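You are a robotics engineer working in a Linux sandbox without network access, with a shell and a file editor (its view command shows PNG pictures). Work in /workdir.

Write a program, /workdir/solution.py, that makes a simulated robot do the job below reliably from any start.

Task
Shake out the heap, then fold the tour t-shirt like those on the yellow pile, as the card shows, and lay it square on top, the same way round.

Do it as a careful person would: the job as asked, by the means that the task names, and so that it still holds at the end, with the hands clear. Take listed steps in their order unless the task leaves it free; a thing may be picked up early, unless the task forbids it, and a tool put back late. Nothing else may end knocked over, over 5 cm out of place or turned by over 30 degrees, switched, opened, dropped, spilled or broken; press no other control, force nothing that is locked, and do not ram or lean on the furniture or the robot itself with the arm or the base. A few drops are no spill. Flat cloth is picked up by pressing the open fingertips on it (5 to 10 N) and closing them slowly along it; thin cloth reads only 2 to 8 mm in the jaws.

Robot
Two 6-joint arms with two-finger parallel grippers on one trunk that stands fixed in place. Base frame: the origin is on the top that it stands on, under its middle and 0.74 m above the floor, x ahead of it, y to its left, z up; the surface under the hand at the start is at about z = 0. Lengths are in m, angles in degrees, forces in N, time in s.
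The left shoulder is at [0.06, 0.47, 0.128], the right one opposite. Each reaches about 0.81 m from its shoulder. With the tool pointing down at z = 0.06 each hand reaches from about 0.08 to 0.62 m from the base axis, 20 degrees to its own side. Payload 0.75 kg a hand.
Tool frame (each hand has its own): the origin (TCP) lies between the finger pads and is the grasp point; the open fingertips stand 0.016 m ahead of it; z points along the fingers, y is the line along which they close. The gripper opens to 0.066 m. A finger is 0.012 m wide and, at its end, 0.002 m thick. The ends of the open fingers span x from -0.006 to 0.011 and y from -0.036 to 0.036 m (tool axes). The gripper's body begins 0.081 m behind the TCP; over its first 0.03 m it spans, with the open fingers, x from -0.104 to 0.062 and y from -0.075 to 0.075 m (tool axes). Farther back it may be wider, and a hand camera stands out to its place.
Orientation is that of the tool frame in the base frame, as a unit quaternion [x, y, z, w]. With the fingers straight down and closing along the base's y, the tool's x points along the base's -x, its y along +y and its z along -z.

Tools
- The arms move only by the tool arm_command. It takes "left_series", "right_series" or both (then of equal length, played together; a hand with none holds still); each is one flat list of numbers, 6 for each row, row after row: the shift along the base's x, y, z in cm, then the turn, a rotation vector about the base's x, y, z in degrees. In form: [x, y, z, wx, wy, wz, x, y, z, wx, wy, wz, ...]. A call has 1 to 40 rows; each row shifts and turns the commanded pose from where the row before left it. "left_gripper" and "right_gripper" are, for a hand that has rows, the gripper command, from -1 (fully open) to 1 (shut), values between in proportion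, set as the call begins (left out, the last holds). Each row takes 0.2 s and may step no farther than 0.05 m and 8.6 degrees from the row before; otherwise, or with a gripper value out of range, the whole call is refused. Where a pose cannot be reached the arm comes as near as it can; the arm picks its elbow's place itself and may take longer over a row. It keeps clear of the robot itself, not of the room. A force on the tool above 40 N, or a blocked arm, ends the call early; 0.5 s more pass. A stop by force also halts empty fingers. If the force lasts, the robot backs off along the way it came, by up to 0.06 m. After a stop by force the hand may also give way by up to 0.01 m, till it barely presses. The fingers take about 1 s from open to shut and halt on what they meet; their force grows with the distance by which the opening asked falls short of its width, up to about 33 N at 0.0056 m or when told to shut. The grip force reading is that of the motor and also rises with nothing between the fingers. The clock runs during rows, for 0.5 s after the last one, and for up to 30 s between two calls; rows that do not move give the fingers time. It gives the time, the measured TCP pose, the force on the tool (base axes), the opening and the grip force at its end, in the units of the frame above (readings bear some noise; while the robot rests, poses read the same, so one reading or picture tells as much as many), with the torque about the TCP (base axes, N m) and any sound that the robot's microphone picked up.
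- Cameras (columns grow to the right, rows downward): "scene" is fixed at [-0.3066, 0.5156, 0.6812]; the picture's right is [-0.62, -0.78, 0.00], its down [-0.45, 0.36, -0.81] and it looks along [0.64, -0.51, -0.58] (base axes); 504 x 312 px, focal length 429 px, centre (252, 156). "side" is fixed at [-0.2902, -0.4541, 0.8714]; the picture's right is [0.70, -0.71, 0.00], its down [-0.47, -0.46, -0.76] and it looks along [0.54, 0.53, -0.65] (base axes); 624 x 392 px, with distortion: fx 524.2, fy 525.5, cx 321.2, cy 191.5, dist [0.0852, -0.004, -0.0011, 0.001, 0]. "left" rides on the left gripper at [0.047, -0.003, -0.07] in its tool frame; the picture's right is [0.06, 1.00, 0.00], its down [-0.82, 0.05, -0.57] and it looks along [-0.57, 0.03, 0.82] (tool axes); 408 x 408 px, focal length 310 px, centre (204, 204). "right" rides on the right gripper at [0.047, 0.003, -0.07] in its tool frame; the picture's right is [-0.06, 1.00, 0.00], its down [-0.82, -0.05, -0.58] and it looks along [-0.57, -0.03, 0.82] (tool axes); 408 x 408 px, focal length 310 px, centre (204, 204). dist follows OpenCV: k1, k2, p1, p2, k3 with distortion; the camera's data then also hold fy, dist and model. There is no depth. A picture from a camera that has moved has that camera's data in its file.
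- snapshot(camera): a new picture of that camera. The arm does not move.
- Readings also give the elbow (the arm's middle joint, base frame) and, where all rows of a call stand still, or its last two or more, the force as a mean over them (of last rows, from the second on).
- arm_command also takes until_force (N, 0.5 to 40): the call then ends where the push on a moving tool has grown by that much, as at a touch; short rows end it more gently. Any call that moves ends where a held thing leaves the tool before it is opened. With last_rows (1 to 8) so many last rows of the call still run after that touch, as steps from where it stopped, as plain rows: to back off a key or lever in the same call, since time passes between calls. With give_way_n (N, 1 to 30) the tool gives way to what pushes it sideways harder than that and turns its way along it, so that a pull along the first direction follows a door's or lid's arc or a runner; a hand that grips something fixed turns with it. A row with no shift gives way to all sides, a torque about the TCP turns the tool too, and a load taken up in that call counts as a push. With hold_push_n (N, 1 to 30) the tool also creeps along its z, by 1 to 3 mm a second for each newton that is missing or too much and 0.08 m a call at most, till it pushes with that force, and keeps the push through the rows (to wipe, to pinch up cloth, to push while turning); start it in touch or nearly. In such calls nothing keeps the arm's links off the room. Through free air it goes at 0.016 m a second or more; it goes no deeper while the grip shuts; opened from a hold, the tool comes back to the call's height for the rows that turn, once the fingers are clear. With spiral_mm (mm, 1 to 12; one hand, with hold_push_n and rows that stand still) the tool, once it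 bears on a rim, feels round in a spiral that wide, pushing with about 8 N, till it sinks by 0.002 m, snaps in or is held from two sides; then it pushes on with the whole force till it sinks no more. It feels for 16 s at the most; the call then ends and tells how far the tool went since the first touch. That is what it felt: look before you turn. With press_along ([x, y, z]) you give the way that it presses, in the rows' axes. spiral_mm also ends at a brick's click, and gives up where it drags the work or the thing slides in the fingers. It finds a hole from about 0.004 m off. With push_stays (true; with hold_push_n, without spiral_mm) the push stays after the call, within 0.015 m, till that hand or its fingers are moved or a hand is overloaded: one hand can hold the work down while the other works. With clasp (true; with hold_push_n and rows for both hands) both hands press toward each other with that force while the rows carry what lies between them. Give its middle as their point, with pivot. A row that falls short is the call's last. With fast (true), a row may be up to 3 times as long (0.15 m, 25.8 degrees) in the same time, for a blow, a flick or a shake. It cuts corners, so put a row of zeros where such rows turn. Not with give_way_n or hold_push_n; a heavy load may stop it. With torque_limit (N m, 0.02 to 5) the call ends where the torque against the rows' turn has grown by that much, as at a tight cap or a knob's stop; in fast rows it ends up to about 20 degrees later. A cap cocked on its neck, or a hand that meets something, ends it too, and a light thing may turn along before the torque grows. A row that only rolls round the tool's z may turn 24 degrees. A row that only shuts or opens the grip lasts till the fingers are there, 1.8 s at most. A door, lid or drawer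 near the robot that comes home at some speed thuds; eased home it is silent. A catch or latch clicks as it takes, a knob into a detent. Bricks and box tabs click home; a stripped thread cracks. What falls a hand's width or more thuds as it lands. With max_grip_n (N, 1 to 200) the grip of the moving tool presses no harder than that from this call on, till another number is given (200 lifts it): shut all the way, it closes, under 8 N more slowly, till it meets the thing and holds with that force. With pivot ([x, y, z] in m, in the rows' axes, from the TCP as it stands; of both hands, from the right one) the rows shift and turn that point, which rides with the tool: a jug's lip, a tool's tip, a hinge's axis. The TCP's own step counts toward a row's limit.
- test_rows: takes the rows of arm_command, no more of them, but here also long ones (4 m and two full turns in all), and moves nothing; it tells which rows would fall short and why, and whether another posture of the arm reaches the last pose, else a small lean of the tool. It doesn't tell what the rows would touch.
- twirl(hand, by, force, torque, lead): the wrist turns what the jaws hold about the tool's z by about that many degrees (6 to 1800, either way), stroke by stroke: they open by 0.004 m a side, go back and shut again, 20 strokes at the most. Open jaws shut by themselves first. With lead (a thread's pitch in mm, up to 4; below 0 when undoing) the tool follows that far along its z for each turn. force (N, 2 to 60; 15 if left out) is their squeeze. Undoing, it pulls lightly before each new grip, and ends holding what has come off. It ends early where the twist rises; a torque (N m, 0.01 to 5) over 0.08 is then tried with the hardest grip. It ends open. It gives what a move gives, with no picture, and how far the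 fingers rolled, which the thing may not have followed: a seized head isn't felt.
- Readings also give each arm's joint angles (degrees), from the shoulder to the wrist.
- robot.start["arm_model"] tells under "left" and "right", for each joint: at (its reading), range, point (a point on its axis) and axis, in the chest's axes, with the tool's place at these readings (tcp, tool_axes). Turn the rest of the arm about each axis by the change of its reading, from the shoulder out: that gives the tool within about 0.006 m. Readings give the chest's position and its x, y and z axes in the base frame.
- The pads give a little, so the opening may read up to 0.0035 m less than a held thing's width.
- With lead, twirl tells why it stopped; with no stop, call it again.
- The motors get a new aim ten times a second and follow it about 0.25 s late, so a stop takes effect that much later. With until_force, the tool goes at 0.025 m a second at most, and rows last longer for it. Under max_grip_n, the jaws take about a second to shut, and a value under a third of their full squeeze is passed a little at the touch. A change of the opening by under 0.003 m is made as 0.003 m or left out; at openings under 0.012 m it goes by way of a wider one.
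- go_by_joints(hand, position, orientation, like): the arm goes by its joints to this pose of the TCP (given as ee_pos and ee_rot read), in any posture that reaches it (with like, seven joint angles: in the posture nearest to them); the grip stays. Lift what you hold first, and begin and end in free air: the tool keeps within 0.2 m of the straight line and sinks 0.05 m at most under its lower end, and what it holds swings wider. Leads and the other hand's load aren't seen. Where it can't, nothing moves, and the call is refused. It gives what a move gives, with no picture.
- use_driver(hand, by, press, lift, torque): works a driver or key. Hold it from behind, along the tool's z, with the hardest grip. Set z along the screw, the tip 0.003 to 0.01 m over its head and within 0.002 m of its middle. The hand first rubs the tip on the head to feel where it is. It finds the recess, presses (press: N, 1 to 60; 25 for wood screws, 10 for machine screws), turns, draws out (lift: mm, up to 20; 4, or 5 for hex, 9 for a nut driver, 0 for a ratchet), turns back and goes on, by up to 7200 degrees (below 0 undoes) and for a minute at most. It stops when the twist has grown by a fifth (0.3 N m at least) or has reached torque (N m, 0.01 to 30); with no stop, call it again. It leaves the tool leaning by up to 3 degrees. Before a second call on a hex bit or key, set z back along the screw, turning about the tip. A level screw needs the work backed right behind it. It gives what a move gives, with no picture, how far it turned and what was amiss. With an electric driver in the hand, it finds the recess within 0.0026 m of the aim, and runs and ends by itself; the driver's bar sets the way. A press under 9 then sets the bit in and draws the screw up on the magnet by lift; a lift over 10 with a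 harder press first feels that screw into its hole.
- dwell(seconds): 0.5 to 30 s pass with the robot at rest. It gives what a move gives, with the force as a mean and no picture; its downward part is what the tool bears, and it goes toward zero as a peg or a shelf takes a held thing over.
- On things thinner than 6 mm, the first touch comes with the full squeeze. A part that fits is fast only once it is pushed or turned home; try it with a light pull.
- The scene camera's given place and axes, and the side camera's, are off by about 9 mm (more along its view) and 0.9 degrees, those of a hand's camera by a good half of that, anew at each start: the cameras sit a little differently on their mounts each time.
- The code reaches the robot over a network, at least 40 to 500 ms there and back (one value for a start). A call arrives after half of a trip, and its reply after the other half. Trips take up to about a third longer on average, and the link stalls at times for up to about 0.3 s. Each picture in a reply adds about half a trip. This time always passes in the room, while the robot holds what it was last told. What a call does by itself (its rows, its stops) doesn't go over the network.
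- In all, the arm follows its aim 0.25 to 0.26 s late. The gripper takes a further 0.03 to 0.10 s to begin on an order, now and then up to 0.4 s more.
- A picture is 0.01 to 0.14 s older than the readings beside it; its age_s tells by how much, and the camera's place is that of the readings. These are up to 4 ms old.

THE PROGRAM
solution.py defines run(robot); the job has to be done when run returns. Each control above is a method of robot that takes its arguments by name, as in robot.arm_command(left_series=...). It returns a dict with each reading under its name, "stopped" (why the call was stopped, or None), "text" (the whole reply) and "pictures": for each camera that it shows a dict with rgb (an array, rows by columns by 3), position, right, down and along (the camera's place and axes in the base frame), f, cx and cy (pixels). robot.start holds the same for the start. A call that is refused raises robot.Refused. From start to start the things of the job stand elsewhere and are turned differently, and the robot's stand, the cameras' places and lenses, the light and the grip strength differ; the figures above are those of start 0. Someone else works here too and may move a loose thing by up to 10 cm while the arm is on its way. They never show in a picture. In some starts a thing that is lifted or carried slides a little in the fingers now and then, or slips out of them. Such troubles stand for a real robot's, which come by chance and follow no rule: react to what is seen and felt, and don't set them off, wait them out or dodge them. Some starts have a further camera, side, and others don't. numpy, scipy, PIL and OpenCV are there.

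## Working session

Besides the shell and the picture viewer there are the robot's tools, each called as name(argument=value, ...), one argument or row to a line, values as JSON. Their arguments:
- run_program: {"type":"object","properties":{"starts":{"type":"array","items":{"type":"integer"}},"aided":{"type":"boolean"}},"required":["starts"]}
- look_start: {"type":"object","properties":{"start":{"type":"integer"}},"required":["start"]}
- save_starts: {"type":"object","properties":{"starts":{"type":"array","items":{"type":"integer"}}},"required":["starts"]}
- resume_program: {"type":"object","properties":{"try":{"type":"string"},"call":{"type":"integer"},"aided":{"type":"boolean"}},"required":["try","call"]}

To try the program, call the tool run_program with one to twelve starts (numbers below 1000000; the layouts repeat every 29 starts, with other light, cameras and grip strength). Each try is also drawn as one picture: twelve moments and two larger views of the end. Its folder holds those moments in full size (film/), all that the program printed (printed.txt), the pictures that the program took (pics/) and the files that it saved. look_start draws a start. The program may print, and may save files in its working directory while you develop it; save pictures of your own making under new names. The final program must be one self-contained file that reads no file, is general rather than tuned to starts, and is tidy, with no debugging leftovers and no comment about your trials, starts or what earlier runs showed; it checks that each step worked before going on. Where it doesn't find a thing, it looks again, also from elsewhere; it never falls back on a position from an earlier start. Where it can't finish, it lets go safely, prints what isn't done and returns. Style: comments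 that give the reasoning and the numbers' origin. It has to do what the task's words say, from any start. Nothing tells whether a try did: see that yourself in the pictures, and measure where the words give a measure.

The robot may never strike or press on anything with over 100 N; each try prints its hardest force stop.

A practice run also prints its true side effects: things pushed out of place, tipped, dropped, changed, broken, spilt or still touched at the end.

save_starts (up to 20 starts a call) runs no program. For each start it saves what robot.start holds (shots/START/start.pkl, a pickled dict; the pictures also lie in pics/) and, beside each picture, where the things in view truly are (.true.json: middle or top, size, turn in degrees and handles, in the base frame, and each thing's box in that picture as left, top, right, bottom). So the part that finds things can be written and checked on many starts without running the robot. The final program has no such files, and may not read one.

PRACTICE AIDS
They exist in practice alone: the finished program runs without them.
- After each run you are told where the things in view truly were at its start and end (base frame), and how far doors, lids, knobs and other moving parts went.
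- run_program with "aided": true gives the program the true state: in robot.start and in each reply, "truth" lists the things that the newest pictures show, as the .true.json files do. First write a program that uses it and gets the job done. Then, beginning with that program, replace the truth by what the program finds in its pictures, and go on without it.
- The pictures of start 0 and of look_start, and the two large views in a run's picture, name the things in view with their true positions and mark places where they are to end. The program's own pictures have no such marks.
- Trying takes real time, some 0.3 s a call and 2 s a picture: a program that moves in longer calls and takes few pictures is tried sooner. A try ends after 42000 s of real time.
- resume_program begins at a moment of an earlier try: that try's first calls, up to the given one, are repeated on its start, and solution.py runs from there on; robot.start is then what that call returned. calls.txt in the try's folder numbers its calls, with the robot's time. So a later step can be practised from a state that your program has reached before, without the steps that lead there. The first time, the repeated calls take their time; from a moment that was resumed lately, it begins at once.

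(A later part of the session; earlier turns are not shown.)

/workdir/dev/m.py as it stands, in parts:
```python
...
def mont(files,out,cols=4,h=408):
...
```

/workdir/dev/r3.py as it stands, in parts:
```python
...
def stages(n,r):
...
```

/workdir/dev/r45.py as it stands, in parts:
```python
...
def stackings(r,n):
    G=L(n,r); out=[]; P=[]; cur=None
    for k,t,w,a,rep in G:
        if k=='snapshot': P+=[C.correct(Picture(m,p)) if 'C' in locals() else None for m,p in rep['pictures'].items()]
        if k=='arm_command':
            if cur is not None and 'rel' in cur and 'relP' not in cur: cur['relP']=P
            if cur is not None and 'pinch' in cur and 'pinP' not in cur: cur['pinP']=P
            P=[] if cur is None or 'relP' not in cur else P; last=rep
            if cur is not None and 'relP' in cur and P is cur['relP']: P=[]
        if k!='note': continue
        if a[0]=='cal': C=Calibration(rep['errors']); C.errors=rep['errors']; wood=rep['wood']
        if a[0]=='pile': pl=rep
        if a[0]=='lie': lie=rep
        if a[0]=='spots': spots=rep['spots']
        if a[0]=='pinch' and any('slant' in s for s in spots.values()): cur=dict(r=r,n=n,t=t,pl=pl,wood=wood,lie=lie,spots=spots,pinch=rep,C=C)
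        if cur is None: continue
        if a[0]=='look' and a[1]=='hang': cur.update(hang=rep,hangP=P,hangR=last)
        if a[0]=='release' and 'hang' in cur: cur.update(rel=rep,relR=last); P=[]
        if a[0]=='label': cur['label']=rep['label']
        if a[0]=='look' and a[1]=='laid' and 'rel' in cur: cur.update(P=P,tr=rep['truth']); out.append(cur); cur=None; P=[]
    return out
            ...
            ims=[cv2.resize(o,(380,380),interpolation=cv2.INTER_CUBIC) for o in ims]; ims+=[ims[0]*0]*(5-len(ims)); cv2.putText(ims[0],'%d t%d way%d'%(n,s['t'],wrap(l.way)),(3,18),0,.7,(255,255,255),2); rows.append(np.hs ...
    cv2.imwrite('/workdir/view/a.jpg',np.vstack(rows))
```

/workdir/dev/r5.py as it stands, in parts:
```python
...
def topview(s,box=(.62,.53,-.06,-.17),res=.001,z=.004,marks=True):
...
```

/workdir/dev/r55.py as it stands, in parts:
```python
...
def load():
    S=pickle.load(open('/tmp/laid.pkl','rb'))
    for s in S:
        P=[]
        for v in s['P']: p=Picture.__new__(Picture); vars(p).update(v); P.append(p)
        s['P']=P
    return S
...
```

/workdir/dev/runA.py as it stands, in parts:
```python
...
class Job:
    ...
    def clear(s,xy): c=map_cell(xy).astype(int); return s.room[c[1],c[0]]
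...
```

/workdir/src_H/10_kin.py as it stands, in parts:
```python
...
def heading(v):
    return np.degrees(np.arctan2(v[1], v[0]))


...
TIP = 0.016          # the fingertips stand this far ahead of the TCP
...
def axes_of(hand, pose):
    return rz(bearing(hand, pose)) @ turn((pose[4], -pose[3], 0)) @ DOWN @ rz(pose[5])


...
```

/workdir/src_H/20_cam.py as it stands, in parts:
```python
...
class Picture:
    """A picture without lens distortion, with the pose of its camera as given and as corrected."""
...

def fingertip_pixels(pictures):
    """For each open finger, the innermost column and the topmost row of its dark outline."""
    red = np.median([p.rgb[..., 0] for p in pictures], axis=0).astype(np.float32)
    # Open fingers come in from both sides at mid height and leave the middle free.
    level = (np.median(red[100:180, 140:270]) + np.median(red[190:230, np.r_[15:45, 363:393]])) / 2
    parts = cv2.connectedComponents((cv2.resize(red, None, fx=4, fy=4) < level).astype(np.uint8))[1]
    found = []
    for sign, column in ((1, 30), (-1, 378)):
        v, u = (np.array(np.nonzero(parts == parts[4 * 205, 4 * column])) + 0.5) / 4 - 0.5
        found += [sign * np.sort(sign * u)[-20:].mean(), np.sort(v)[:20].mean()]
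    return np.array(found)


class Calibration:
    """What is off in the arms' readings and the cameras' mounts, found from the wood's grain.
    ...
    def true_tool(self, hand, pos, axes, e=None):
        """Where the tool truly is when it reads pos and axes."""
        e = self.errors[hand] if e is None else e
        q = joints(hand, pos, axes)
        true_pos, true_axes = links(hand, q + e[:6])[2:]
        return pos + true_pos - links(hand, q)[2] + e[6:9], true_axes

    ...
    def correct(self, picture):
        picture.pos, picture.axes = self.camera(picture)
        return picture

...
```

```bash
cd /workdir/dev; cat > r67.py <<'E'
from r5 import *
out=pickle.load(open('/tmp/lays3.pkl','rb')); prev=None
for d in out:
    p0,prev=prev,d
    if d['hung'] is None or not d['hung']['truth'] or 'own_corners' not in d['hung']['truth']: continue
    i,j=d['ij']; C=np.array(d['hung']['truth']['own_corners']); p=d['hung']['pose']['right']; R=axes_of('right',p); tip=p[:3]+TIP*R[:,2]
    y=R[:,1]*np.sign(R[0,1]); b=p0['nh'] if d['kind']=='same' else p0['fh']*(-1,1) if d['kind']=='flip' else np.zeros(2)
    print(d['n'],int(d['t']),d['kind'][0],d['T'],'up%d'%d['after']['up'],'j%d'%j,'w%.1f'%(d['pin']['right'][2]*1e3),'sk%.0f'%d['skewr'],'jaw%.0f/%.0f'%(heading(y),np.degrees(y[2])),'pre',b.round(),'far',((C[j]-tip)*1e3).round(),'near',((C[1-j]-tip)*1e3).round(),'>',d['nh'].round())
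E
python3 r67.py | sed 's/\. / /g;s/\.\]/]/g;s/  */ /g;s/\[ /[/g'
```

```text
117 157 f 0 up0 j0 w2.3 sk20 jaw-11/21 pre [0 0] far [2 8 -8] near [29 129 -312] > [82 186]
117 185 s 2 up0 j0 w1.4 sk-45 jaw-7/16 pre [82 186] far [-5 10 4] near [6 75 -324] > [13 91]
117 223 s 0 up0 j0 w1.6 sk-29 jaw-10/20 pre [13 91] far [2 -43 -17] near [13 36 -350] > [-27 121]
117 283 f 2 up0 j1 w3.6 sk1 jaw-7/16 pre [0 0] far [-7 23 1] near [38 43 -326] > [83 157]
117 343 f 0 up0 j0 w2.0 sk24 jaw-10/20 pre [0 0] far [-1 5 -5] near [24 12 -308] > [22 53]
117 366 s 2 up0 j0 w2.9 sk-30 jaw-6/14 pre [22 53] far [1 15 -3] near [20 99 -317] > [88 142]
117 389 s 2 up0 j0 w2.2 sk-44 jaw-6/14 pre [88 142] far [6 16 -2] near [26 76 -309] > [71 136]
117 445 f 1 up1 j1 w2.5 sk-12 jaw-6/15 pre [0 0] far [-6 10 3] near [36 32 -301] > [41 67]
117 469 s 1 up1 j1 w1.8 sk-45 jaw-6/14 pre [41 67] far [-0 27 -2] near [14 91 -332] > [60 106]
117 492 s 0 up1 j1 w2.3 sk-29 jaw-10/20 pre [60 106] far [22 26 -20] near [20 20 -343] > [56 92]
117 547 f 0 up0 j0 w2.3 sk23 jaw-10/20 pre [0 0] far [-4 15 3] near [35 37 -319] > [76 105]
121 94 f 0 up1 j1 w2.8 sk-11 jaw-10/20 pre [0 0] far [-4 2 -1] near [2 -19 -314] > [58 6]
121 118 f 2 up0 j0 w2.2 sk0 jaw-6/14 pre [-1 31] far [-11 -11 -11] near [-28 64 -326] > [-9 19]
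121 143 s 1 up0 j0 w2.5 sk-14 jaw-6/14 pre [-9 19] far [-5 -8 -4] near [-12 65 -329] > [14 10]
121 386 f 2 up1 j1 w2.5 sk23 jaw-6/14 pre [0 0] far [1 8 -2] near [5 32 -305] > [58 4]
121 414 s 2 up1 j1 w3.4 sk-0 jaw-6/14 pre [58 4] far [-2 3 -0] near [11 55 -319] > [-4 -0]
121 439 f 2 up0 j0 w2.2 sk0 jaw-6/14 pre [5 9] far [-2 -19 -16] near [-4 79 -335] > [-15 9]
123 93 f 2 up0 j0 w2.3 sk9 jaw-6/14 pre [0 0] far [-2 5 -2] near [2 71 -308] > [16 35]
123 115 s 0 up0 j0 w2.0 sk-15 jaw-10/20 pre [16 35] far [1 -11 -12] near [-26 29 -334] > [9 6]
123 141 s 2 up0 j0 w2.3 sk0 jaw-6/14 pre [9 6] far [3 -9 -11] near [-13 79 -313] > [31 25]
123 164 s 2 up0 j0 w2.7 sk0 jaw-6/14 pre [31 25] far [-2 -7 -9] near [13 81 -323] > [6 11]
123 400 f 2 up0 j0 w2.0 sk23 jaw-6/14 pre [0 0] far [-2 -3 -6] near [19 111 -299] > [23 152]
123 546 f 2 up1 j1 w2.3 sk33 jaw-6/14 pre [0 0] far [-0 3 -4] near [-6 93 -311] > [-6 24]
123 568 s 1 up1 j1 w2.7 sk-30 jaw-6/14 pre [-6 24] far [-0 -1 -5] near [-16 74 -314] > [6 15]
123 591 f 2 up0 j0 w2.3 sk-0 jaw-6/14 pre [15 2] far [-6 -16 -4] near [-21 72 -319] > [3 4]
124 120 f 1 up0 j0 w1.8 sk36 jaw-6/14 pre [0 0] far [4 10 -4] near [-23 95 -323] > [8 33]
124 143 s 1 up0 j0 w1.4 sk-44 jaw-6/14 pre [8 33] far [6 5 -13] near [29 102 -318] > [63 66]
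124 165 s 0 up0 j0 w2.6 sk-15 jaw-10/20 pre [63 66] far [1 7 7] near [60 16 -311] > [125 53]
124 188 s 1 up0 j0 w1.8 sk-44 jaw-6/14 pre [125 53] far [4 23 -4] near [62 74 -290] > [159 69]
124 290 f 1 up1 j1 w1.8 sk5 jaw-6/14 pre [0 0] far [-5 4 -15] near [-36 79 -295] > [17 12]
124 313 f 1 up0 j0 w2.4 sk-1 jaw-6/15 pre [31 7] far [2 -7 -16] near [-2 67 -303] > [45 31]
124 336 s 2 up0 j0 w2.1 sk-30 jaw-6/14 pre [45 31] far [5 -10 -9] near [35 94 -321] > [15 39]
124 359 s 2 up0 j0 w1.6 sk-29 jaw-6/14 pre [15 39] far [5 8 -1] near [53 96 -305] > [147 89]
124 412 f 2 up1 j1 w2.4 sk-14 jaw-6/15 pre [0 0] far [5 5 -12] near [19 64 -315] > [20 93]
124 433 s 0 up1 j1 w3.0 sk-30 jaw-10/20 pre [20 93] far [5 9 -15] near [30 31 -348] > [-57 168]
126 102 f 2 up0 j0 w2.4 sk12 jaw-6/14 pre [0 0] far [1 11 -4] near [7 86 -287] > [3 105]
126 128 s 2 up0 j0 w2.4 sk-30 jaw-6/14 pre [3 105] far [-3 -1 -2] near [-6 99 -308] > [-15 136]
126 153 s 1 up0 j0 w1.9 sk-30 jaw-6/14 pre [-15 136] far [-1 14 -0] near [5 118 -314] > [8 124]
126 323 f 2 up1 j1 w3.1 sk37 jaw-6/14 pre [0 0] far [-1 4 -6] near [-30 71 -305] > [-1 16]
126 346 f 1 up0 j0 w2.9 sk-0 jaw-6/15 pre [34 16] far [-7 -13 -5] near [-25 47 -309] > [19 9]
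126 371 s 2 up0 j0 w1.7 sk-45 jaw-6/14 pre [19 9] far [-2 7 4] near [38 83 -330] > [111 50]
126 396 s 1 up0 j0 w1.9 sk-29 jaw-6/14 pre [111 50] far [-1 12 4] near [43 72 -319] > [107 34]
126 456 f 2 up0 j0 w1.9 sk9 jaw-6/14 pre [0 0] far [-3 17 9] near [19 55 -318] > [113 33]
126 481 s 2 up0 j0 w1.9 sk-29 jaw-6/14 pre [113 33] far [18 15 1] near [45 49 -297] > [89 101]
126 506 s 2 up0 j0 w1.9 sk-29 jaw-6/14 pre [89 101] far [15 25 -8] near [62 52 -283] > [123 51]
127 105 f 1 up1 j1 w2.2 sk21 jaw-6/14 pre [0 0] far [5 -0 -0] near [-6 83 -327] > [2 -0]
127 132 f 2 up0 j0 w2.2 sk0 jaw-6/14 pre [7 12] far [2 -14 -6] near [-19 61 -320] > [8 2]
129 345 f 0 up1 j1 w2.2 sk1 jaw-10/20 pre [0 0] far [5 10 6] near [17 -6 -331] > [4 -2]
129 371 f 0 up0 j0 w2.2 sk0 jaw-10/20 pre [-2 14] far [7 -10 -12] near [-19 2 -331] > [24 13]
130 157 f 2 up0 j0 w2.2 sk23 jaw-6/14 pre [0 0] far [9 1 -4] near [-22 105 -317] > [10 17]
130 183 s 2 up0 j0 w2.2 sk-30 jaw-6/14 pre [10 17] far [8 -11 -10] near [4 72 -333] > [23 -3]
130 207 s 1 up0 j0 w1.9 sk-30 jaw-6/14 pre [23 -3] far [10 -0 -4] near [33 87 -329] > [132 50]
130 234 s 2 up0 j0 w1.9 sk-30 jaw-6/14 pre [132 50] far [7 5 -0] near [51 75 -319] > [183 75]
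130 409 f 2 up1 j1 w4.3 sk40 jaw-6/14 pre [0 0] far [5 -13 7] near [1 77 -323] > [-10 52]
130 439 s 2 up1 j1 w2.5 sk-45 jaw-6/14 pre [-10 52] far [10 6 -0] near [10 72 -318] > [-7 19]
130 480 f 2 up0 j0 w2.5 sk0 jaw-6/14 pre [-1 5] far [9 -4 -11] near [-0 88 -336] > [4 21]
130 506 s 0 up0 j0 w2.1 sk-44 jaw-10/20 pre [4 21] far [6 -4 3] near [14 26 -342] > [1 22]
130 531 s 1 up0 j0 w1.9 sk-30 jaw-6/14 pre [1 22] far [9 -0 1] near [41 64 -328] > [5 51]
130 558 s 0 up0 j0 w2.9 sk-14 jaw-10/20 pre [5 51] far [16 10 -7] near [40 14 -336] > [139 41]
133 221 f 2 up0 j0 w2.8 sk3 jaw-6/14 pre [0 0] far [-3 19 -14] near [33 27 -281] > [80 47]
133 243 s 1 up0 j0 w2.4 sk-44 jaw-6/14 pre [80 47] far [4 12 -8] near [47 55 -286] > [103 36]
133 265 s 2 up0 j0 w3.7 sk-30 jaw-6/14 pre [103 36] far [-1 5 -17] near [54 58 -305] > [101 43]
133 322 f 0 up1 j1 w4.8 sk-30 jaw-10/20 pre [0 0] far [-7 13 -40] near [-69 56 -283] > [39 60]
133 344 s 0 up1 j1 w1.9 sk-44 jaw-10/20 pre [39 60] far [-10 22 -53] near [-39 72 -254] > [18 61]
133 366 o 2 up0 j0 w2.3 sk-1 jaw-6/14 pre [0 0] far [-10 22 5] near [33 40 -303] > [102 58]
133 388 s 2 up0 j0 w2.4 sk-30 jaw-6/14 pre [102 58] far [-4 26 -6] near [51 54 -292] > [98 71]
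133 411 s 2 up0 j0 w2.3 sk-29 jaw-6/14 pre [98 71] far [-7 38 -15] near [53 51 -279] > [95 58]
134 89 f 2 up0 j0 w2.1 sk16 jaw-6/14 pre [0 0] far [6 1 8] near [12 76 -318] > [18 8]
134 111 s 1 up0 j0 w2.0 sk-15 jaw-6/14 pre [18 8] far [2 -5 10] near [11 87 -316] > [4 5]
134 133 s 1 up0 j0 w1.8 sk-29 jaw-6/14 pre [4 5] far [-1 3 8] near [34 91 -313] > [101 37]
134 187 f 2 up0 j0 w2.0 sk28 jaw-6/14 pre [0 0] far [-0 3 7] near [-15 93 -309] > [11 5]
134 209 s 0 up0 j0 w2.2 sk-30 jaw-10/20 pre [11 5] far [2 -13 -3] near [-10 23 -331] > [-5 29]
134 232 s 2 up0 j0 w2.0 sk-30 jaw-6/14 pre [-5 29] far [2 -3 -11] near [15 110 -325] > [-2 36]
134 255 f 2 up0 j1 w2.5 sk-1 jaw-7/16 pre [12 -4] far [2 -5 -4] near [-9 0 -333] > [9 -1]
134 276 s 0 up1 j1 w2.5 sk-30 jaw-10/21 pre [9 -1] far [-3 -10 3] near [-15 -36 -326] > [4 -0]
134 299 f 1 up0 j0 w2.4 sk-0 jaw-6/14 pre [8 18] far [-1 -25 -6] near [-38 56 -307] > [25 3]
134 499 f 0 up1 j1 w2.5 sk17 jaw-10/20 pre [0 0] far [3 -2 3] near [13 -38 -305] > [30 41]
134 522 f 2 up0 j0 w2.2 sk0 jaw-6/14 pre [26 29] far [4 -16 -12] near [-21 55 -331] > [5 7]
134 548 s 1 up0 j0 w1.1 sk-30 jaw-6/14 pre [5 7] far [8 -8 -10] near [4 85 -339] > [7 -1]
134 570 s 2 up0 j0 w1.6 sk-15 jaw-6/14 pre [7 -1] far [4 -11 3] near [6 66 -333] > [5 3]
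136 90 f 1 up1 j1 w2.1 sk-16 jaw-6/14 pre [0 0] far [-0 12 -18] near [-29 98 -313] > [19 12]
136 112 f 1 up0 j0 w2.7 sk-0 jaw-6/14 pre [15 15] far [-0 -5 -2] near [-4 73 -319] > [2 8]
136 136 s 2 up0 j0 w1.7 sk-30 jaw-6/14 pre [2 8] far [10 -0 -13] near [56 94 -315] > [162 83]
136 158 s 0 up0 j0 w1.9 sk-15 jaw-10/20 pre [162 83] far [13 8 -9] near [66 36 -323] > [162 65]
136 313 f 2 up1 j1 w2.5 sk28 jaw-6/14 pre [0 0] far [6 5 -6] near [-15 78 -318] > [5 14]
136 334 f 2 up0 j0 w2.3 sk-0 jaw-6/15 pre [3 26] far [2 0 -4] near [-27 41 -314] > [21 5]
136 355 s 2 up0 j0 w1.9 sk-29 jaw-6/15 pre [21 5] far [2 -4 -3] near [4 79 -336] > [1 31]
136 377 s 2 up0 j0 w1.9 sk-15 jaw-6/14 pre [1 31] far [2 8 -3] near [27 76 -330] > [85 52]
136 429 f 2 up0 j0 w2.1 sk30 jaw-6/14 pre [0 0] far [-0 -0 -10] near [-40 89 -308] > [2 71]
136 450 s 2 up0 j0 w1.3 sk-30 jaw-6/14 pre [2 71] far [5 -4 -13] near [-7 94 -338] > [-6 31]
136 472 s 2 up0 j0 w2.3 sk-15 jaw-6/14 pre [-6 31] far [4 -14 -7] near [5 97 -327] > [-14 112]
136 525 f 1 up1 j1 w2.7 sk-14 jaw-6/15 pre [0 0] far [-2 12 -9] near [54 31 -275] > [85 24]
136 545 s 0 up1 j1 w2.1 sk-30 jaw-10/20 pre [85 24] far [11 19 -19] near [79 33 -304] > [124 71]
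136 572 s 0 up1 j1 w3.6 sk-15 jaw-10/20 pre [124 71] far [5 25 -20] near [54 10 -314] > [130 58]
137 88 f 2 up0 j1 w2.4 sk32 jaw-6/14 pre [0 0] far [5 -3 -5] near [-2 99 -322] > [-1 19]
137 111 s 0 up1 j1 w2.4 sk0 jaw-10/20 pre [-1 19] far [6 -5 -5] near [16 34 -338] > [8 8]
137 133 f 2 up0 j0 w2.4 sk-0 jaw-6/15 pre [-5 11] far [5 -7 -16] near [-18 76 -321] > [19 6]
137 156 s 1 up0 j0 w2.4 sk1 jaw-6/15 pre [19 6] far [2 -16 -11] near [-17 74 -324] > [26 5]
137 179 s 2 up0 j0 w2.0 sk-0 jaw-6/14 pre [26 5] far [5 -15 -12] near [1 82 -325] > [10 9]
137 203 f 2 up1 j1 w2.8 sk-0 jaw-6/15 pre [-8 4] far [3 1 -7] near [-1 88 -325] > [-6 6]
137 226 f 1 up0 j0 w2.4 sk0 jaw-6/15 pre [10 6] far [6 -14 -18] near [-38 70 -318] > [5 26]
```

```bash
cd /workdir/dev; cat > r68.py <<'E'
from r5 import *
out=pickle.load(open('/tmp/lays3.pkl','rb')); prev=None; S=[]
for d in out:
    p0,prev=prev,d
    if d['kind']=='same' and p0 and (p0['r'],p0['n'])==(d['r'],d['n']) and d['t']-p0['t']<40:
        d['pre']=p0['nh']; d['pk']=p0['kind']; S.append(d)
def show(sel,name):
    if sel: a=np.array([d['nh'] for d in sel]); print('%-28s n%3d  utuck>45 %.2f  v>45 %.2f  mean'%(name,len(sel),np.mean(a[:,0]>45),np.mean(a[:,1]>45)),a.mean(0).round(),'open %.0f'%(100*np.mean([d['tr']['lies_open'] for d in sel])))
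for clean in(1,0):
    T=[d for d in S if (d['pre'][0]<40)==clean]
    for lo,hi in((-90,-38),(-38,-22),(-22,-8),(-8,8),(8,90)): show([d for d in T if lo<d['skewr']<=hi],'clean%d skew %d..%d'%(clean,lo,hi))
    for lo,hi in((-90,-20),(-20,-8),(-8,8),(8,90)): show([d for d in T if lo<d['leanr']<=hi],'clean%d lean %d..%d'%(clean,lo,hi))
    for lo,hi in((0,1.8),(1.8,2.1),(2.1,2.6),(2.6,9)): show([d for d in T if lo<d['pin']['right'][2]*1e3<=hi],'clean%d w %s..%s'%(clean,lo,hi))
for lo,hi in((-90,-8),(-8,8),(8,22),(22,90)): show([d for d in out if d['kind']=='first' and lo<d['skewr']<=hi],'first skew %d..%d'%(lo,hi))
for r in('021','022','024','025'): print(r,[(round(d['skewr']),round(d['leanr'])) for d in S if d['r']==r][::4])
E
python3 r68.py
```

```text
clean1 skew -90..-38         n 24  utuck>45 0.17  v>45 0.42  mean [29. 37.] open 89
clean1 skew -38..-22         n 33  utuck>45 0.21  v>45 0.39  mean [28. 46.] open 87
clean1 skew -22..-8          n 21  utuck>45 0.14  v>45 0.24  mean [21. 32.] open 90
clean1 skew -8..8            n 13  utuck>45 0.08  v>45 0.31  mean [17. 35.] open 90
clean1 lean -8..8            n 22  utuck>45 0.05  v>45 0.27  mean [14. 31.] open 89
clean1 lean 8..90            n 69  utuck>45 0.20  v>45 0.38  mean [28. 41.] open 88
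clean1 w 0..1.8              n 17  utuck>45 0.35  v>45 0.41  mean [47. 38.] open 88
clean1 w 1.8..2.1            n 17  utuck>45 0.18  v>45 0.29  mean [26. 32.] open 85
clean1 w 2.1..2.6            n 38  utuck>45 0.05  v>45 0.29  mean [14. 33.] open 90
clean1 w 2.6..9              n 19  utuck>45 0.21  v>45 0.47  mean [28. 58.] open 89
clean0 skew -90..-38         n 21  utuck>45 0.62  v>45 0.76  mean [73. 66.] open 85
clean0 skew -38..-22         n 29  utuck>45 0.83  v>45 0.59  mean [92. 54.] open 87
clean0 skew -22..-8          n  9  utuck>45 0.67  v>45 0.78  mean [88. 49.] open 87
clean0 skew -8..8            n 21  utuck>45 0.67  v>45 0.57  mean [49. 46.] open 91
clean0 lean -8..8            n 18  utuck>45 0.67  v>45 0.50  mean [65. 48.] open 91
clean0 lean 8..90            n 62  utuck>45 0.73  v>45 0.69  mean [78. 57.] open 87
clean0 w 0..1.8              n 22  utuck>45 0.73  v>45 0.73  mean [82. 62.] open 86
clean0 w 1.8..2.1            n 14  utuck>45 0.79  v>45 0.64  mean [105.  51.] open 86
clean0 w 2.1..2.6            n 23  utuck>45 0.61  v>45 0.61  mean [57. 51.] open 89
clean0 w 2.6..9              n 21  utuck>45 0.76  v>45 0.62  mean [69. 53.] open 89
first skew -90..-8           n 11  utuck>45 0.55  v>45 0.55  mean [54. 47.] open 80
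first skew -8..8             n 18  utuck>45 0.39  v>45 0.28  mean [39. 34.] open 83
first skew 8..22             n 22  utuck>45 0.27  v>45 0.36  mean [33. 47.] open 84
first skew 22..90            n 24  utuck>45 0.25  v>45 0.38  mean [29. 45.] open 83
021 [(-1, 18), (-30, 10), (-30, 21), (0, 6), (1, 6), (-30, 16)]
022 [(-15, 23), (0, 12), (1, 0), (-44, 17), (-1, 0), (-45, 21)]
024 [(-30, 21), (-30, 21), (-44, 13), (-44, 17), (-29, 21), (-30, 5), (-15, 12), (-30, 10), (-15, 12), (-15, 23), (-29, 10), (-45, 13), (-44, 17), (-44, 13), (0, 6), (-30, 21), (-44, 17), (0, 6), (-44, 17)]
025 [(-45, 17), (-45, 17), (-15, 6), (-44, 13), (-29, 10), (-45, 17), (-30, 5), (-44, 13), (-30, 10), (-15, 6), (-30, 10), (-15, 12), (-15, 17), (1, 6)]
```

```bash
cd /workdir/dev; cat > r69.py <<'E'
from r45 import *
ims=[]
for n,t0 in eval(sys.argv[1]):
    G=L(n,'025'); H=[]
    for k,t,w,a,rep in G:
        if k=='note' and a[0]=='cal': C=Calibration(rep['errors']); C.errors=rep['errors']
        if k=='snapshot' and a['camera']=='scene': pic=rep['pictures']['scene']
        if k=='note' and a[0]=='hung': H.append((t,C.correct(Picture('scene',pic)),rep))
    t,p,rep=[h for h in H if h[0]<t0][-1]; c=p.pixels(np.array([.32,.10,.24])); k=3.2; o=c-(78,100)
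    im=cv2.warpAffine(p.rgb[...,::-1].clip(0,255).astype(np.uint8),np.array([[k,0,-k*o[0]],[0,k,-k*o[1]]]),(500,660),flags=cv2.INTER_CUBIC)
    g=im.astype(np.float32); im=((g-g.mean())*1.5+g.mean()+15).clip(0,255).astype(np.uint8)
    for i,x in enumerate(rep['truth']['own_corners']): cv2.circle(im,tuple(((p.pixels(np.array(x))-o)*k).astype(int).tolist()),3,(0,0,255) if i<2 else (255,0,0),-1)
    cv2.putText(im,'%d t%d'%(n,t),(3,18),0,.7,(255,255,255),2); ims.append(im)
cv2.imwrite('/workdir/view/a.jpg',np.vstack([np.hstack(ims[:4]),np.hstack(ims[4:])]))
E
grep -n "def " ../src/20_cam.py | head -12; python3 r69.py "[(124,188),(130,234),(136,136),(136,158),(121,143),(134,570),(126,128),(137,179)]"
```

```text
13:def map_xy(cells):
18:def map_cell(xy):
25:    def __init__(self, name, data, opening=FULL_OPENING):
37:    def project(self, points):
41:    def rays(self, pixels):
45:    def on_plane(self, pixels, point=(0, 0, 0), normal=UP):
49:    def onto(self, image, origin, column_step, row_step, shape):
56:    def on_map(self, image, z=0.0):
60:def blur(image, sigma):
64:def disc(radius):
68:def grow(mask, radius):
72:def shrink(mask, radius):Traceback (most recent call last):
  File "/workdir/dev/r69.py", line 9, in <module>
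    t,p,rep=[h for h in H if h[0]<t0][-1]; c=p.pixels(np.array([.32,.10,.24])); k=3.2; o=c-(78,100)
                                             ^^^^^^^^
AttributeError: 'Picture' object has no attribute 'pixels'
```

```bash
cd /workdir/dev; sed -n 22,58p ../src/20_cam.py; sed -i 's/p\.pixels(/p.project(/g' r69.py; python3 r69.py "[(124,188),(130,234),(136,136),(136,158),(121,143),(134,570),(126,128),(137,179)]"
```

```text
class Picture:
    """A picture without lens distortion, with the pose of its camera as given and as corrected."""

    def __init__(self, name, data, opening=FULL_OPENING):
        self.name, self.opening = name, opening
        # Pixel centres lie at whole numbers here, so the given centre moves by half a pixel.
        self.lens = np.array([[data["f"], 0, data["cx"] - 0.5],
                              [0, data.get("fy", data["f"]), data["cy"] - 0.5], [0, 0, 1]])
        self.rgb = np.ascontiguousarray(data["rgb"], dtype=np.uint8)
        if data.get("dist") is not None:
            self.rgb = cv2.undistort(self.rgb, self.lens, np.asarray(data["dist"], float))
        u, _, vt = np.linalg.svd(np.column_stack([data["right"], data["down"], data["along"]]))
        self.given = np.asarray(data["position"], float), u @ vt
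        self.pos, self.axes = self.given

    def project(self, points):
        p = (np.asarray(points) - self.pos) @ self.axes @ self.lens.T
        return p[..., :2] / np.maximum(p[..., 2:], 1e-4)

    def rays(self, pixels):
        p = (np.asarray(pixels, float) - self.lens[:2, 2]) / np.diag(self.lens)[:2]
        return p @ self.axes[:, :2].T + self.axes[:, 2]

    def on_plane(self, pixels, point=(0, 0, 0), normal=UP):
        d = self.rays(pixels)
        return self.pos + d * ((point - self.pos) @ normal / (d @ normal))[..., None]

    def onto(self, image, origin, column_step, row_step, shape):
        """The image as it falls on a plane in the room; nothing from behind the camera."""
        h = self.lens @ self.axes.T @ np.column_stack([column_step, row_step, origin - self.pos])
        out = cv2.warpPerspective(image, h, shape[::-1], flags=cv2.INTER_LINEAR | cv2.WARP_INVERSE_MAP)
        out[h[2, 0] * np.arange(shape[1]) + h[2, 1] * np.arange(shape[0])[:, None] + h[2, 2] < 0.02] = 0
        return out

    def on_map(self, image, z=0.0):
        return self.onto(image, at(MAP_CORNER, z), (0, -CELL, 0), (-CELL, 0, 0), MAP_SHAPE)
```

View /workdir/view/a.jpg

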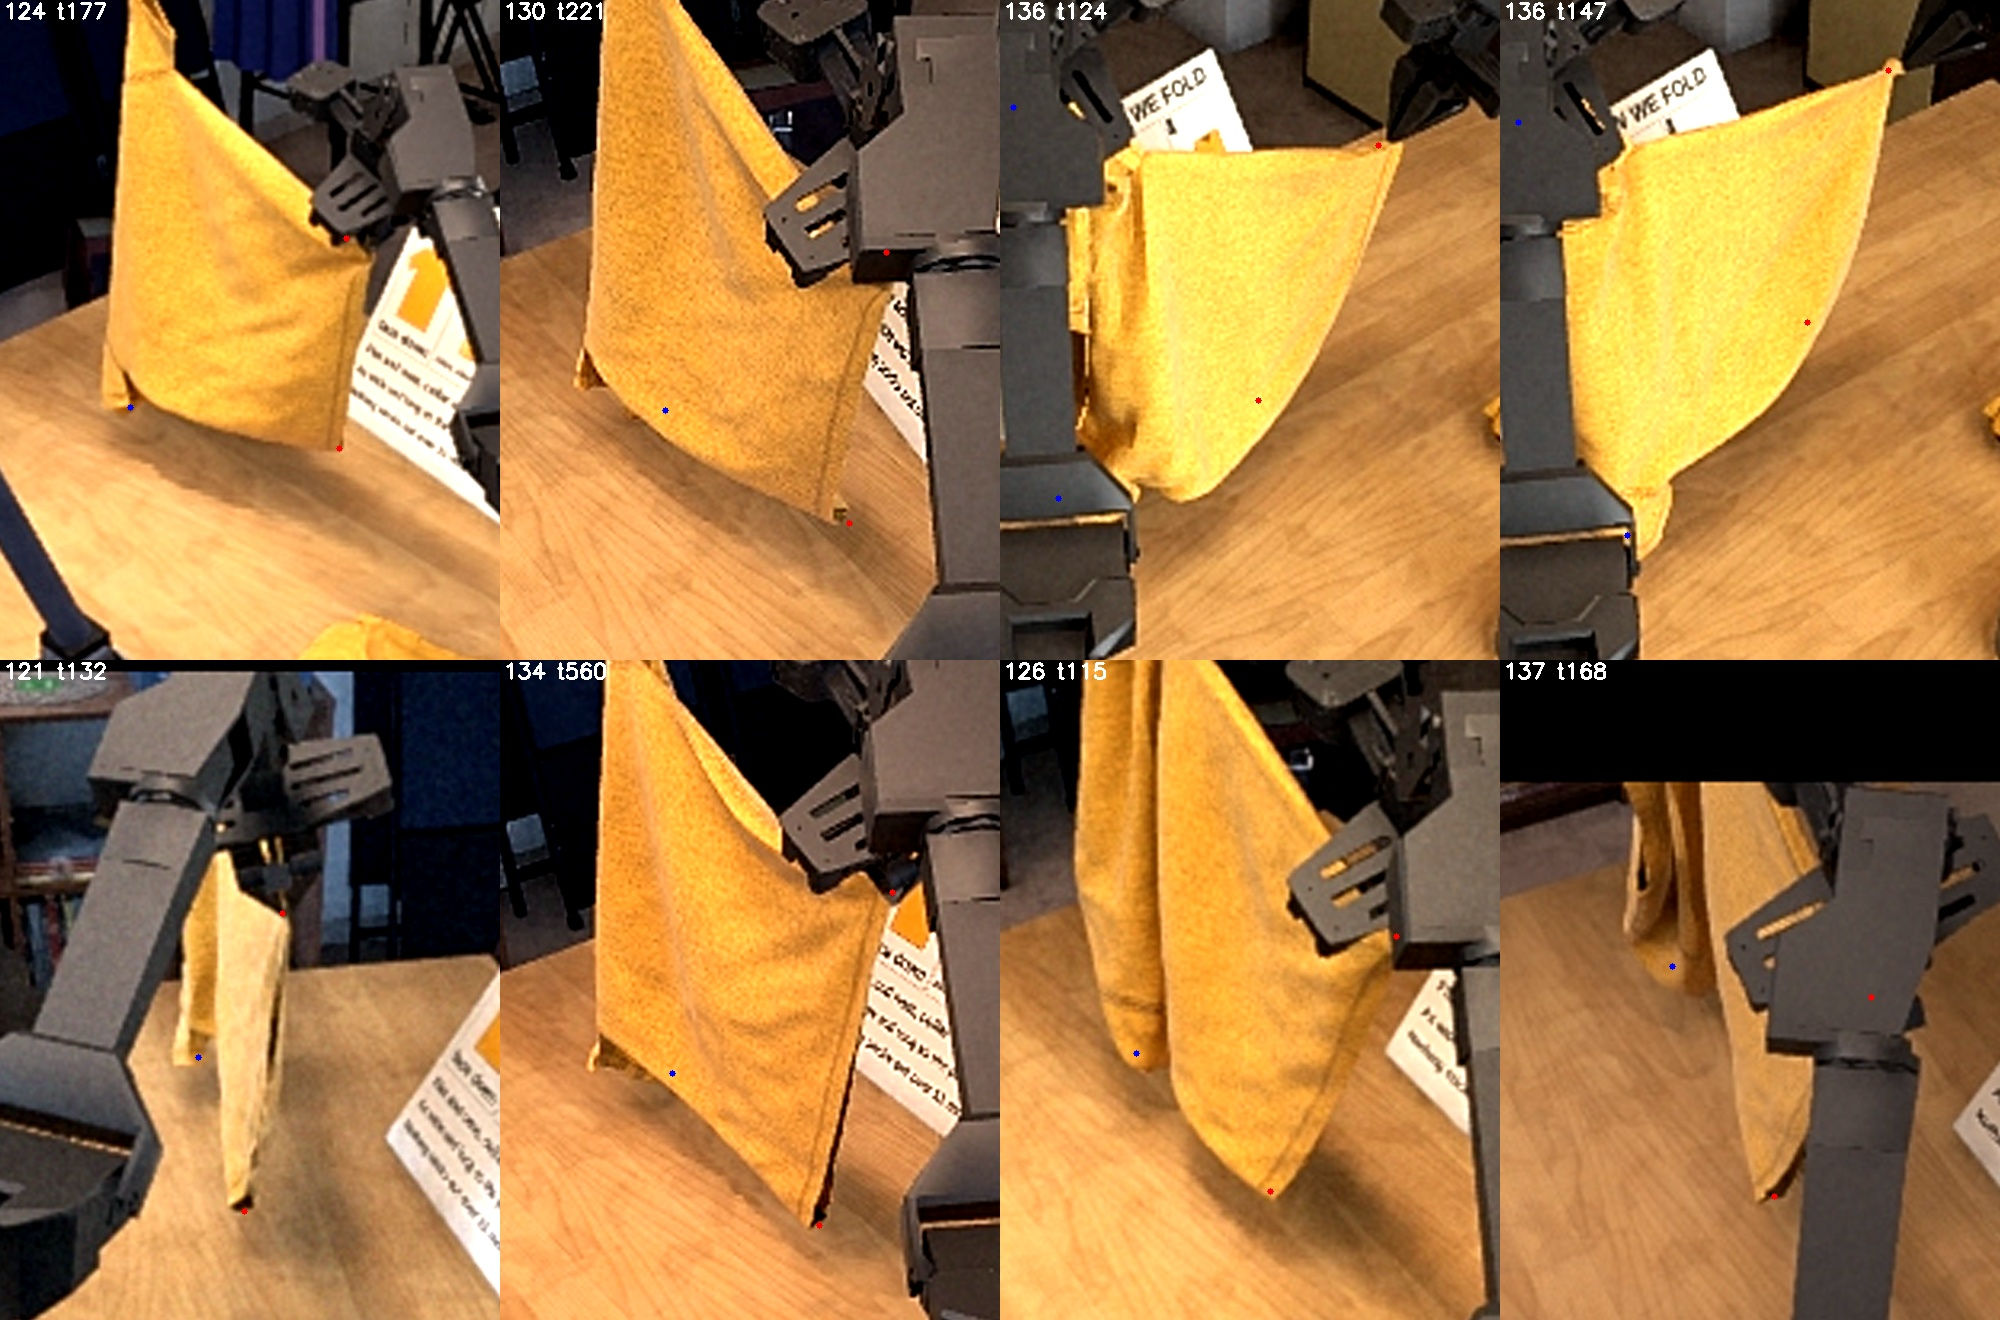

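```bash
cd /workdir/dev; grep -n "sweep" ../src_E/72_spread.py ../src_F/72_spread.py ../src_G/72_spread.py; cat > r70.py <<'E'
# true held hem corner, call by call, relative to the right fingertips at the pinch / at the end of the lay
from r5 import *
out=pickle.load(open('/tmp/lays3.pkl','rb')); cache={}
def trace(d):
    k=d['n'],d['r']
    if k not in cache:
        cache.clear(); G=L(*k); C=Calibration(['left','right','scene','side']); C.errors=[e for e in G if e[0]=='note' and e[3][0]=='cal'][0][4]['errors']; cache[k]=[e for e in G if e[0]=='arm_command'],C
    G,C=cache[k]; G=[e for e in G if d['t']-30<e[1]<=d['t']]; j=d['ij'][1]; o=[]
    for _,t,_,a,rep in G:
        tr=[x for x in rep.get('truth') or [] if x['name']=='tour t-shirt']
        if not tr or 'own_corners' not in tr[0]: continue
        p,R=C.true_tool('right',np.array(rep['right_ee_pos']),Rotation.from_quat(rep['right_ee_rot']).as_matrix())
        o.append(dict(t=t,w=rep['right_width'],tip=p+TIP*R[:,2],R=R,c=np.array(tr[0]['own_corners'][j]),n=np.array(tr[0]['own_corners'][1-j]),C=np.array(tr[0]['own_corners'])))
    held=[i for i,x in enumerate(o) if x['w']<.01]
    if not held: return None
    b=held[-1]; a=b
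    while a-1 in held: a-=1
    return (o[a-1],o[a],o[b],o[min(b+1,len(o)-1)]) if a>0 else None
if __name__=='__main__':
  for d in out:
    if (d['r'],d['n']) in eval(sys.argv[1]) and d['kind']!='first':
        x=trace(d)
        if x is None: continue
        a,b,c,e=x; f=lambda v:'(%d,%d,%d)'%tuple(v*1e3)
        print(d['r'],d['n'],int(d['t']),d['kind'][0],'sk%.0f'%d['skewr'],'landed',f(a['c']-a['tip']),'shut',f(b['c']-b['tip']),'w%.1f'%(b['w']*1e3),'laid',f(c['c']-c['tip']),'z%d'%(c['tip'][2]*1e3),'freed',f(e['c']-c['tip']*(1,1,0)),'| fh',d['fh'].round(),'nh',d['nh'].round())
E
python3 r70.py "[('024',88),('024',101),('024',94),('021',36),('022',61)]" | sed 's/\. / /g;s/\.\]/]/g;s/  */ /g;s/\[ /[/g'
```

```text
../src_E/72_spread.py:222:        self.hands.let_go(sweep=at(0.03 * toward(-15), 0))
../src_F/72_spread.py:228:        self.hands.let_go(sweep=at(0.03 * toward(-15), 0))
../src_G/72_spread.py:226:        self.hands.let_go(sweep=at(0.03 * toward(-15), 0))
021 36 135 s sk-0 landed (-22,0,-3) shut (-10,-4,-2) w2.4 laid (-23,5,-6) z10 freed (-16,3,4) | fh [-58 23] nh [54 64]
021 36 160 s sk-15 landed (-30,1,-2) shut (-14,-8,-2) w2.4 laid (-14,-9,-3) z9 freed (-12,-12,4) | fh [-57 13] nh [7 74]
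021 36 186 s sk-15 landed (-29,-4,-2) shut (-16,-13,-2) w2.4 laid (-15,-14,-4) z9 freed (-9,-16,6) | fh [-41 17] nh [15 72]
021 36 212 s sk-30 landed (-29,-2,-2) shut (-17,-14,-2) w2.4 laid (-9,-20,1) z10 freed (-7,-20,5) | fh [-34 10] nh [13 65]
021 36 238 s sk-15 landed (-23,-10,1) shut (-14,-18,2) w2.4 laid (-9,-20,8) z9 freed (6,-20,5) | fh [-26 5] nh [22 47]
021 36 264 s sk-29 landed (-17,-7,0) shut (-10,-8,8) w2.6 laid (-7,-12,9) z9 freed (7,-18,3) | fh [-0 1] nh [16 28]
022 61 111 s sk-0 landed (9,5,5) shut (4,6,5) w3.6 laid (4,7,3) z13 freed (24,6,2) | fh [5 47] nh [69 86]
022 61 133 s sk0 landed (5,8,-5) shut (11,6,-3) w3.6 laid (9,7,-6) z14 freed (22,6,1) | fh [4 47] nh [57 76]
022 61 156 s sk0 landed (0,11,-4) shut (10,7,-4) w3.3 laid (10,3,-10) z11 freed (11,8,2) | fh [-7 43] nh [50 82]
022 61 179 s sk0 landed (-4,12,-3) shut (7,10,-3) w3.3 laid (9,8,-9) z11 freed (12,13,2) | fh [-11 48] nh [19 19]
022 61 201 s sk0 landed (-8,15,-3) shut (5,12,-3) w2.7 laid (-10,6,-11) z12 freed (-11,9,2) | fh [-25 40] nh [58 82]
022 61 228 s sk1 landed (-20,5,-4) shut (-8,2,-3) w2.7 laid (-12,-11,-8) z10 freed (-13,-9,3) | fh [-35 30] nh [21 22]
022 61 251 f sk0 landed (15,-6,-3) shut (11,-6,-3) w2.1 laid (-5,-10,-9) z12 freed (-4,-11,5) | fh [-25 6] nh [54 79]
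022 61 273 s sk-0 landed (-20,-10,-1) shut (-2,-15,-2) w2.1 laid (-3,-14,-1) z9 freed (-4,-13,5) | fh [-24 2] nh [59 70]
022 61 351 f sk-0 landed (-5,-7,0) shut (4,-4,5) w1.8 laid (0,-3,5) z10 freed (16,-11,3) | fh [8 25] nh [62 27]
022 61 375 s sk0 landed (-5,-16,-2) shut (-3,-16,-1) w2.7 laid (-4,-16,3) z12 freed (4,-20,9) | fh [-3 3] nh [60 60]
022 61 402 s sk-0 landed (-7,-16,2) shut (-5,-17,1) w2.4 laid (-5,-17,2) z14 freed (7,-18,7) | fh [-10 -3] nh [49 44]
022 61 425 f sk0 landed (26,17,-4) shut (17,12,-3) w2.4 laid (-19,-2,-9) z16 freed (-22,-6,4) | fh [-73 20] nh [-8 68]
024 88 110 s sk-30 landed (4,6,-4) shut (1,7,-1) w2.2 laid (0,8,-7) z8 freed (13,8,2) | fh [-18 12] nh [59 57]
024 88 131 s sk-44 landed (-3,8,-6) shut (-3,6,-6) w1.6 laid (-10,0,-5) z6 freed (-2,2,2) | fh [-33 17] nh [81 70]
024 88 153 s sk-30 landed (-16,4,-5) shut (-7,-2,-6) w1.8 laid (-14,1,-7) z8 freed (-4,1,2) | fh [-38 21] nh [102 67]
024 88 175 s sk-45 landed (-17,15,-4) shut (-8,3,-6) w1.6 laid (-27,0,-6) z7 freed (-19,0,2) | fh [-48 24] nh [108 65]
024 88 197 s sk-44 landed (-30,10,-5) shut (-17,-6,-6) w1.6 laid (-36,-3,-4) z6 freed (-28,0,2) | fh [-69 24] nh [91 70]
024 88 218 s sk-29 landed (-35,4,-5) shut (-20,-8,-5) w1.8 laid (-29,-1,-4) z6 freed (-22,-2,2) | fh [-71 24] nh [79 76]
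024 88 240 s sk-44 landed (-41,9,-6) shut (-30,-3,-6) w1.6 laid (-34,-2,-2) z4 freed (-26,0,2) | fh [-77 25] nh [78 78]
024 88 262 s sk-29 landed (-40,4,-5) shut (-26,-5,-6) w1.6 laid (-56,-2,-4) z6 freed (-49,-1,2) | fh [-105 31] nh [69 95]
024 88 337 f sk-0 landed (22,8,-3) shut (9,0,-2) w2.4 laid (-24,-7,1) z6 freed (-17,-6,8) | fh [-47 15] nh [35 52]
024 88 359 s sk-44 landed (-30,3,-6) shut (-24,-3,-6) w1.6 laid (-14,-12,-5) z6 freed (-4,-8,7) | fh [-19 -0] nh [34 49]
024 88 381 s sk-30 landed (-11,-6,1) shut (-11,-5,-2) w1.8 laid (-5,-6,0) z6 freed (8,-2,7) | fh [-1 8] nh [14 11]
024 88 403 s sk-30 landed (2,2,0) shut (-2,5,3) w1.6 laid (-4,9,1) z4 freed (5,9,11) | fh [-3 21] nh [44 27]
024 88 425 s sk-30 landed (3,19,7) shut (10,19,6) w1.6 laid (1,17,-2) z3 freed (13,5,3) | fh [-11 26] nh [109 40]
024 88 446 s sk-29 landed (0,15,-2) shut (11,8,-3) w1.8 laid (-9,15,-3) z4 freed (-6,15,2) | fh [-31 35] nh [121 45]
024 88 468 s sk-30 landed (-12,26,-2) shut (-3,21,0) w1.8 laid (-21,21,-3) z4 freed (-21,14,2) | fh [-52 41] nh [136 61]
024 88 490 s sk-30 landed (-28,29,-2) shut (-17,22,-2) w1.8 laid (-28,23,-2) z3 freed (-25,21,2) | fh [-69 46] nh [138 73]
024 88 566 f sk-0 landed (-15,0,9) shut (-7,5,9) w3.2 laid (-6,6,9) z5 freed (24,13,17) | fh [-6 20] nh [7 8]
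024 88 588 s sk-44 landed (1,15,9) shut (6,4,9) w1.6 laid (2,10,-3) z4 freed (8,0,2) | fh [-12 19] nh [108 48]
024 88 615 s sk-30 landed (3,12,-2) shut (13,2,1) w1.8 laid (-3,5,-2) z3 freed (3,7,2) | fh [-25 23] nh [131 52]
024 88 637 s sk-44 landed (-12,16,-5) shut (-1,4,-5) w1.6 laid (-17,0,-2) z3 freed (-11,0,2) | fh [-42 20] nh [135 62]
024 94 110 s sk-15 landed (-7,2,7) shut (-2,0,9) w2.5 laid (0,3,8) z9 freed (19,2,13) | fh [-14 17] nh [16 29]
024 94 132 s sk-15 landed (-2,10,2) shut (8,7,1) w2.2 laid (2,11,-5) z8 freed (11,11,4) | fh [-14 27] nh [27 39]
024 94 159 s sk-15 landed (-5,9,-1) shut (3,4,-1) w2.2 laid (1,5,-4) z9 freed (15,7,5) | fh [-16 25] nh [15 40]
024 94 181 f sk-0 landed (-6,-7,0) shut (-1,-2,-1) w2.5 laid (-2,-1,-1) z6 freed (8,-2,6) | fh [-19 26] nh [-4 9]
024 94 204 s sk-15 landed (-4,10,2) shut (2,10,7) w2.5 laid (0,13,6) z8 freed (22,-1,11) | fh [-13 16] nh [-3 10]
024 94 226 s sk-30 landed (-4,6,5) shut (1,3,3) w2.2 laid (0,4,2) z8 freed (14,-1,10) | fh [-9 16] nh [-2 1]
024 94 249 f sk0 landed (1,-16,-1) shut (-1,-16,-1) w2.0 laid (-8,-16,-1) z8 freed (5,-22,7) | fh [-7 4] nh [3 7]
024 94 271 f sk0 landed (-2,-13,0) shut (-1,-7,-1) w3.0 laid (-5,-6,-2) z7 freed (20,-6,9) | fh [-32 15] nh [34 27]
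024 94 348 s sk-45 landed (2,2,-3) shut (2,0,-3) w2.5 laid (0,0,-6) z9 freed (19,5,6) | fh [3 13] nh [-7 -3]
024 94 370 f sk-0 landed (-9,-13,0) shut (0,-9,3) w2.2 laid (-4,-8,3) z4 freed (14,-15,15) | fh [-5 8] nh [31 3]
024 94 392 s sk-29 landed (-11,0,6) shut (-7,-5,4) w2.2 laid (-4,-6,6) z9 freed (20,-11,5) | fh [8 5] nh [6 2]
024 101 151 s sk-44 landed (-12,-3,5) shut (-4,-16,6) w1.9 laid (4,-17,12) z8 freed (22,-24,12) | fh [6 -15] nh [11 5]
024 101 173 s sk-30 landed (9,-14,9) shut (6,-8,8) w1.9 laid (7,-6,8) z8 freed (24,-10,7) | fh [10 -1] nh [99 28]
024 101 195 s sk-29 landed (16,-3,5) shut (19,-8,7) w1.5 laid (7,2,-1) z8 freed (14,-2,2) | fh [1 11] nh [148 48]
024 101 216 s sk-29 landed (12,4,-1) shut (21,0,0) w1.9 laid (9,13,-3) z4 freed (19,6,2) | fh [-2 19] nh [136 36]
024 101 237 s sk-29 landed (7,9,-2) shut (16,3,-2) w2.3 laid (7,12,-5) z9 freed (25,4,2) | fh [-3 18] nh [134 40]
024 101 259 s sk-44 landed (11,14,-2) shut (18,8,-1) w1.9 laid (0,11,-6) z7 freed (20,2,2) | fh [-17 20] nh [173 54]
024 101 280 s sk-45 landed (4,14,-3) shut (7,9,-2) w1.9 laid (-4,9,-5) z7 freed (9,9,2) | fh [-20 28] nh [145 53]
024 101 302 s sk-29 landed (2,12,-2) shut (15,4,-1) w2.7 laid (2,9,-3) z4 freed (21,7,2) | fh [-33 25] nh [133 52]
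024 101 378 s sk-44 landed (-18,-10,-2) shut (-11,-20,-2) w2.3 laid (0,-22,-2) z8 freed (15,-20,6) | fh [-58 2] nh [37 79]
024 101 402 s sk-44 landed (-10,-14,2) shut (-9,-21,2) w2.7 laid (3,-24,3) z5 freed (5,-20,6) | fh [-73 0] nh [42 63]
024 101 424 s sk-44 landed (-22,-18,2) shut (-18,-27,2) w3.0 laid (-7,-28,8) z5 freed (-1,-28,13) | fh [-80 3] nh [39 78]
024 101 446 s sk-58 landed (-28,-16,6) shut (-26,-25,5) w3.0 laid (-14,-31,9) z7 freed (-6,-31,15) | fh [-85 5] nh [36 80]
024 101 468 s sk-44 landed (-28,-14,9) shut (-22,-23,10) w2.7 laid (-18,-23,9) z6 freed (-8,-22,14) | fh [-88 10] nh [35 85]
024 101 490 s sk-44 landed (-36,-14,7) shut (-29,-21,7) w3.0 laid (-26,-26,4) z6 freed (-18,-21,15) | fh [-90 12] nh [33 87]
024 101 512 s sk-44 landed (-35,-7,9) shut (-26,-15,8) w2.7 laid (-16,-25,11) z6 freed (-7,-29,16) | fh [-101 7] nh [43 111]
024 101 534 s sk-44 landed (-27,-13,9) shut (-16,-22,9) w3.0 laid (-14,-28,10) z5 freed (-7,-28,7) | fh [-89 7] nh [55 109]
024 101 645 f sk0 landed (4,-18,0) shut (10,-19,5) w2.3 laid (3,-22,6) z3 freed (19,-21,16) | fh [-2 -3] nh [30 -0]
024 101 668 s sk-44 landed (2,-14,7) shut (-1,-13,11) w2.3 laid (5,-13,14) z5 freed (43,-9,11) | fh [19 -0] nh [21 -0]
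```

```bash
cd /workdir/dev; cat > r71.py <<'E'
from r5 import *
out=pickle.load(open('/tmp/lays3.pkl','rb'))
S=[d for d in out if d['T']==-1 and d['kind']!='first' and .87<=d['tr']['lies_open']<.955]
rng=np.random.default_rng(int(sys.argv[1])); S=[S[i] for i in sorted(rng.choice(len(S),20,replace=False))]; ims=[]; key=None
for d in S:
    if key!=(d['n'],d['r']): key=d['n'],d['r']; ST=stages(*key)
    s=[s for s in ST if abs(s['t']-d['t'])<.01 and 'rep' in s][0]
    im,q=topview(s,box=(.56,.50,-.03,-.12),res=.0015); cv2.putText(im,'%d t%.0f %s %.2f'%(d['n'],s['t'],d['kind'][0],s['tr']['lies_open']),(3,385),0,.7,(255,255,255),2); ims.append(im)
print(len([d for d in out if d['T']==-1 and d['kind']!='first']),np.histogram([d['tr']['lies_open'] for d in out if d['T']==-1 and d['kind']!='first'],[0,.85,.87,.89,.91,.93,.955,1.1])[0]); mont(ims,'/workdir/view/a.jpg',5,380)
E
python3 r71.py 1
```

```text
150 [13 18 19 22 28 34 16]
```

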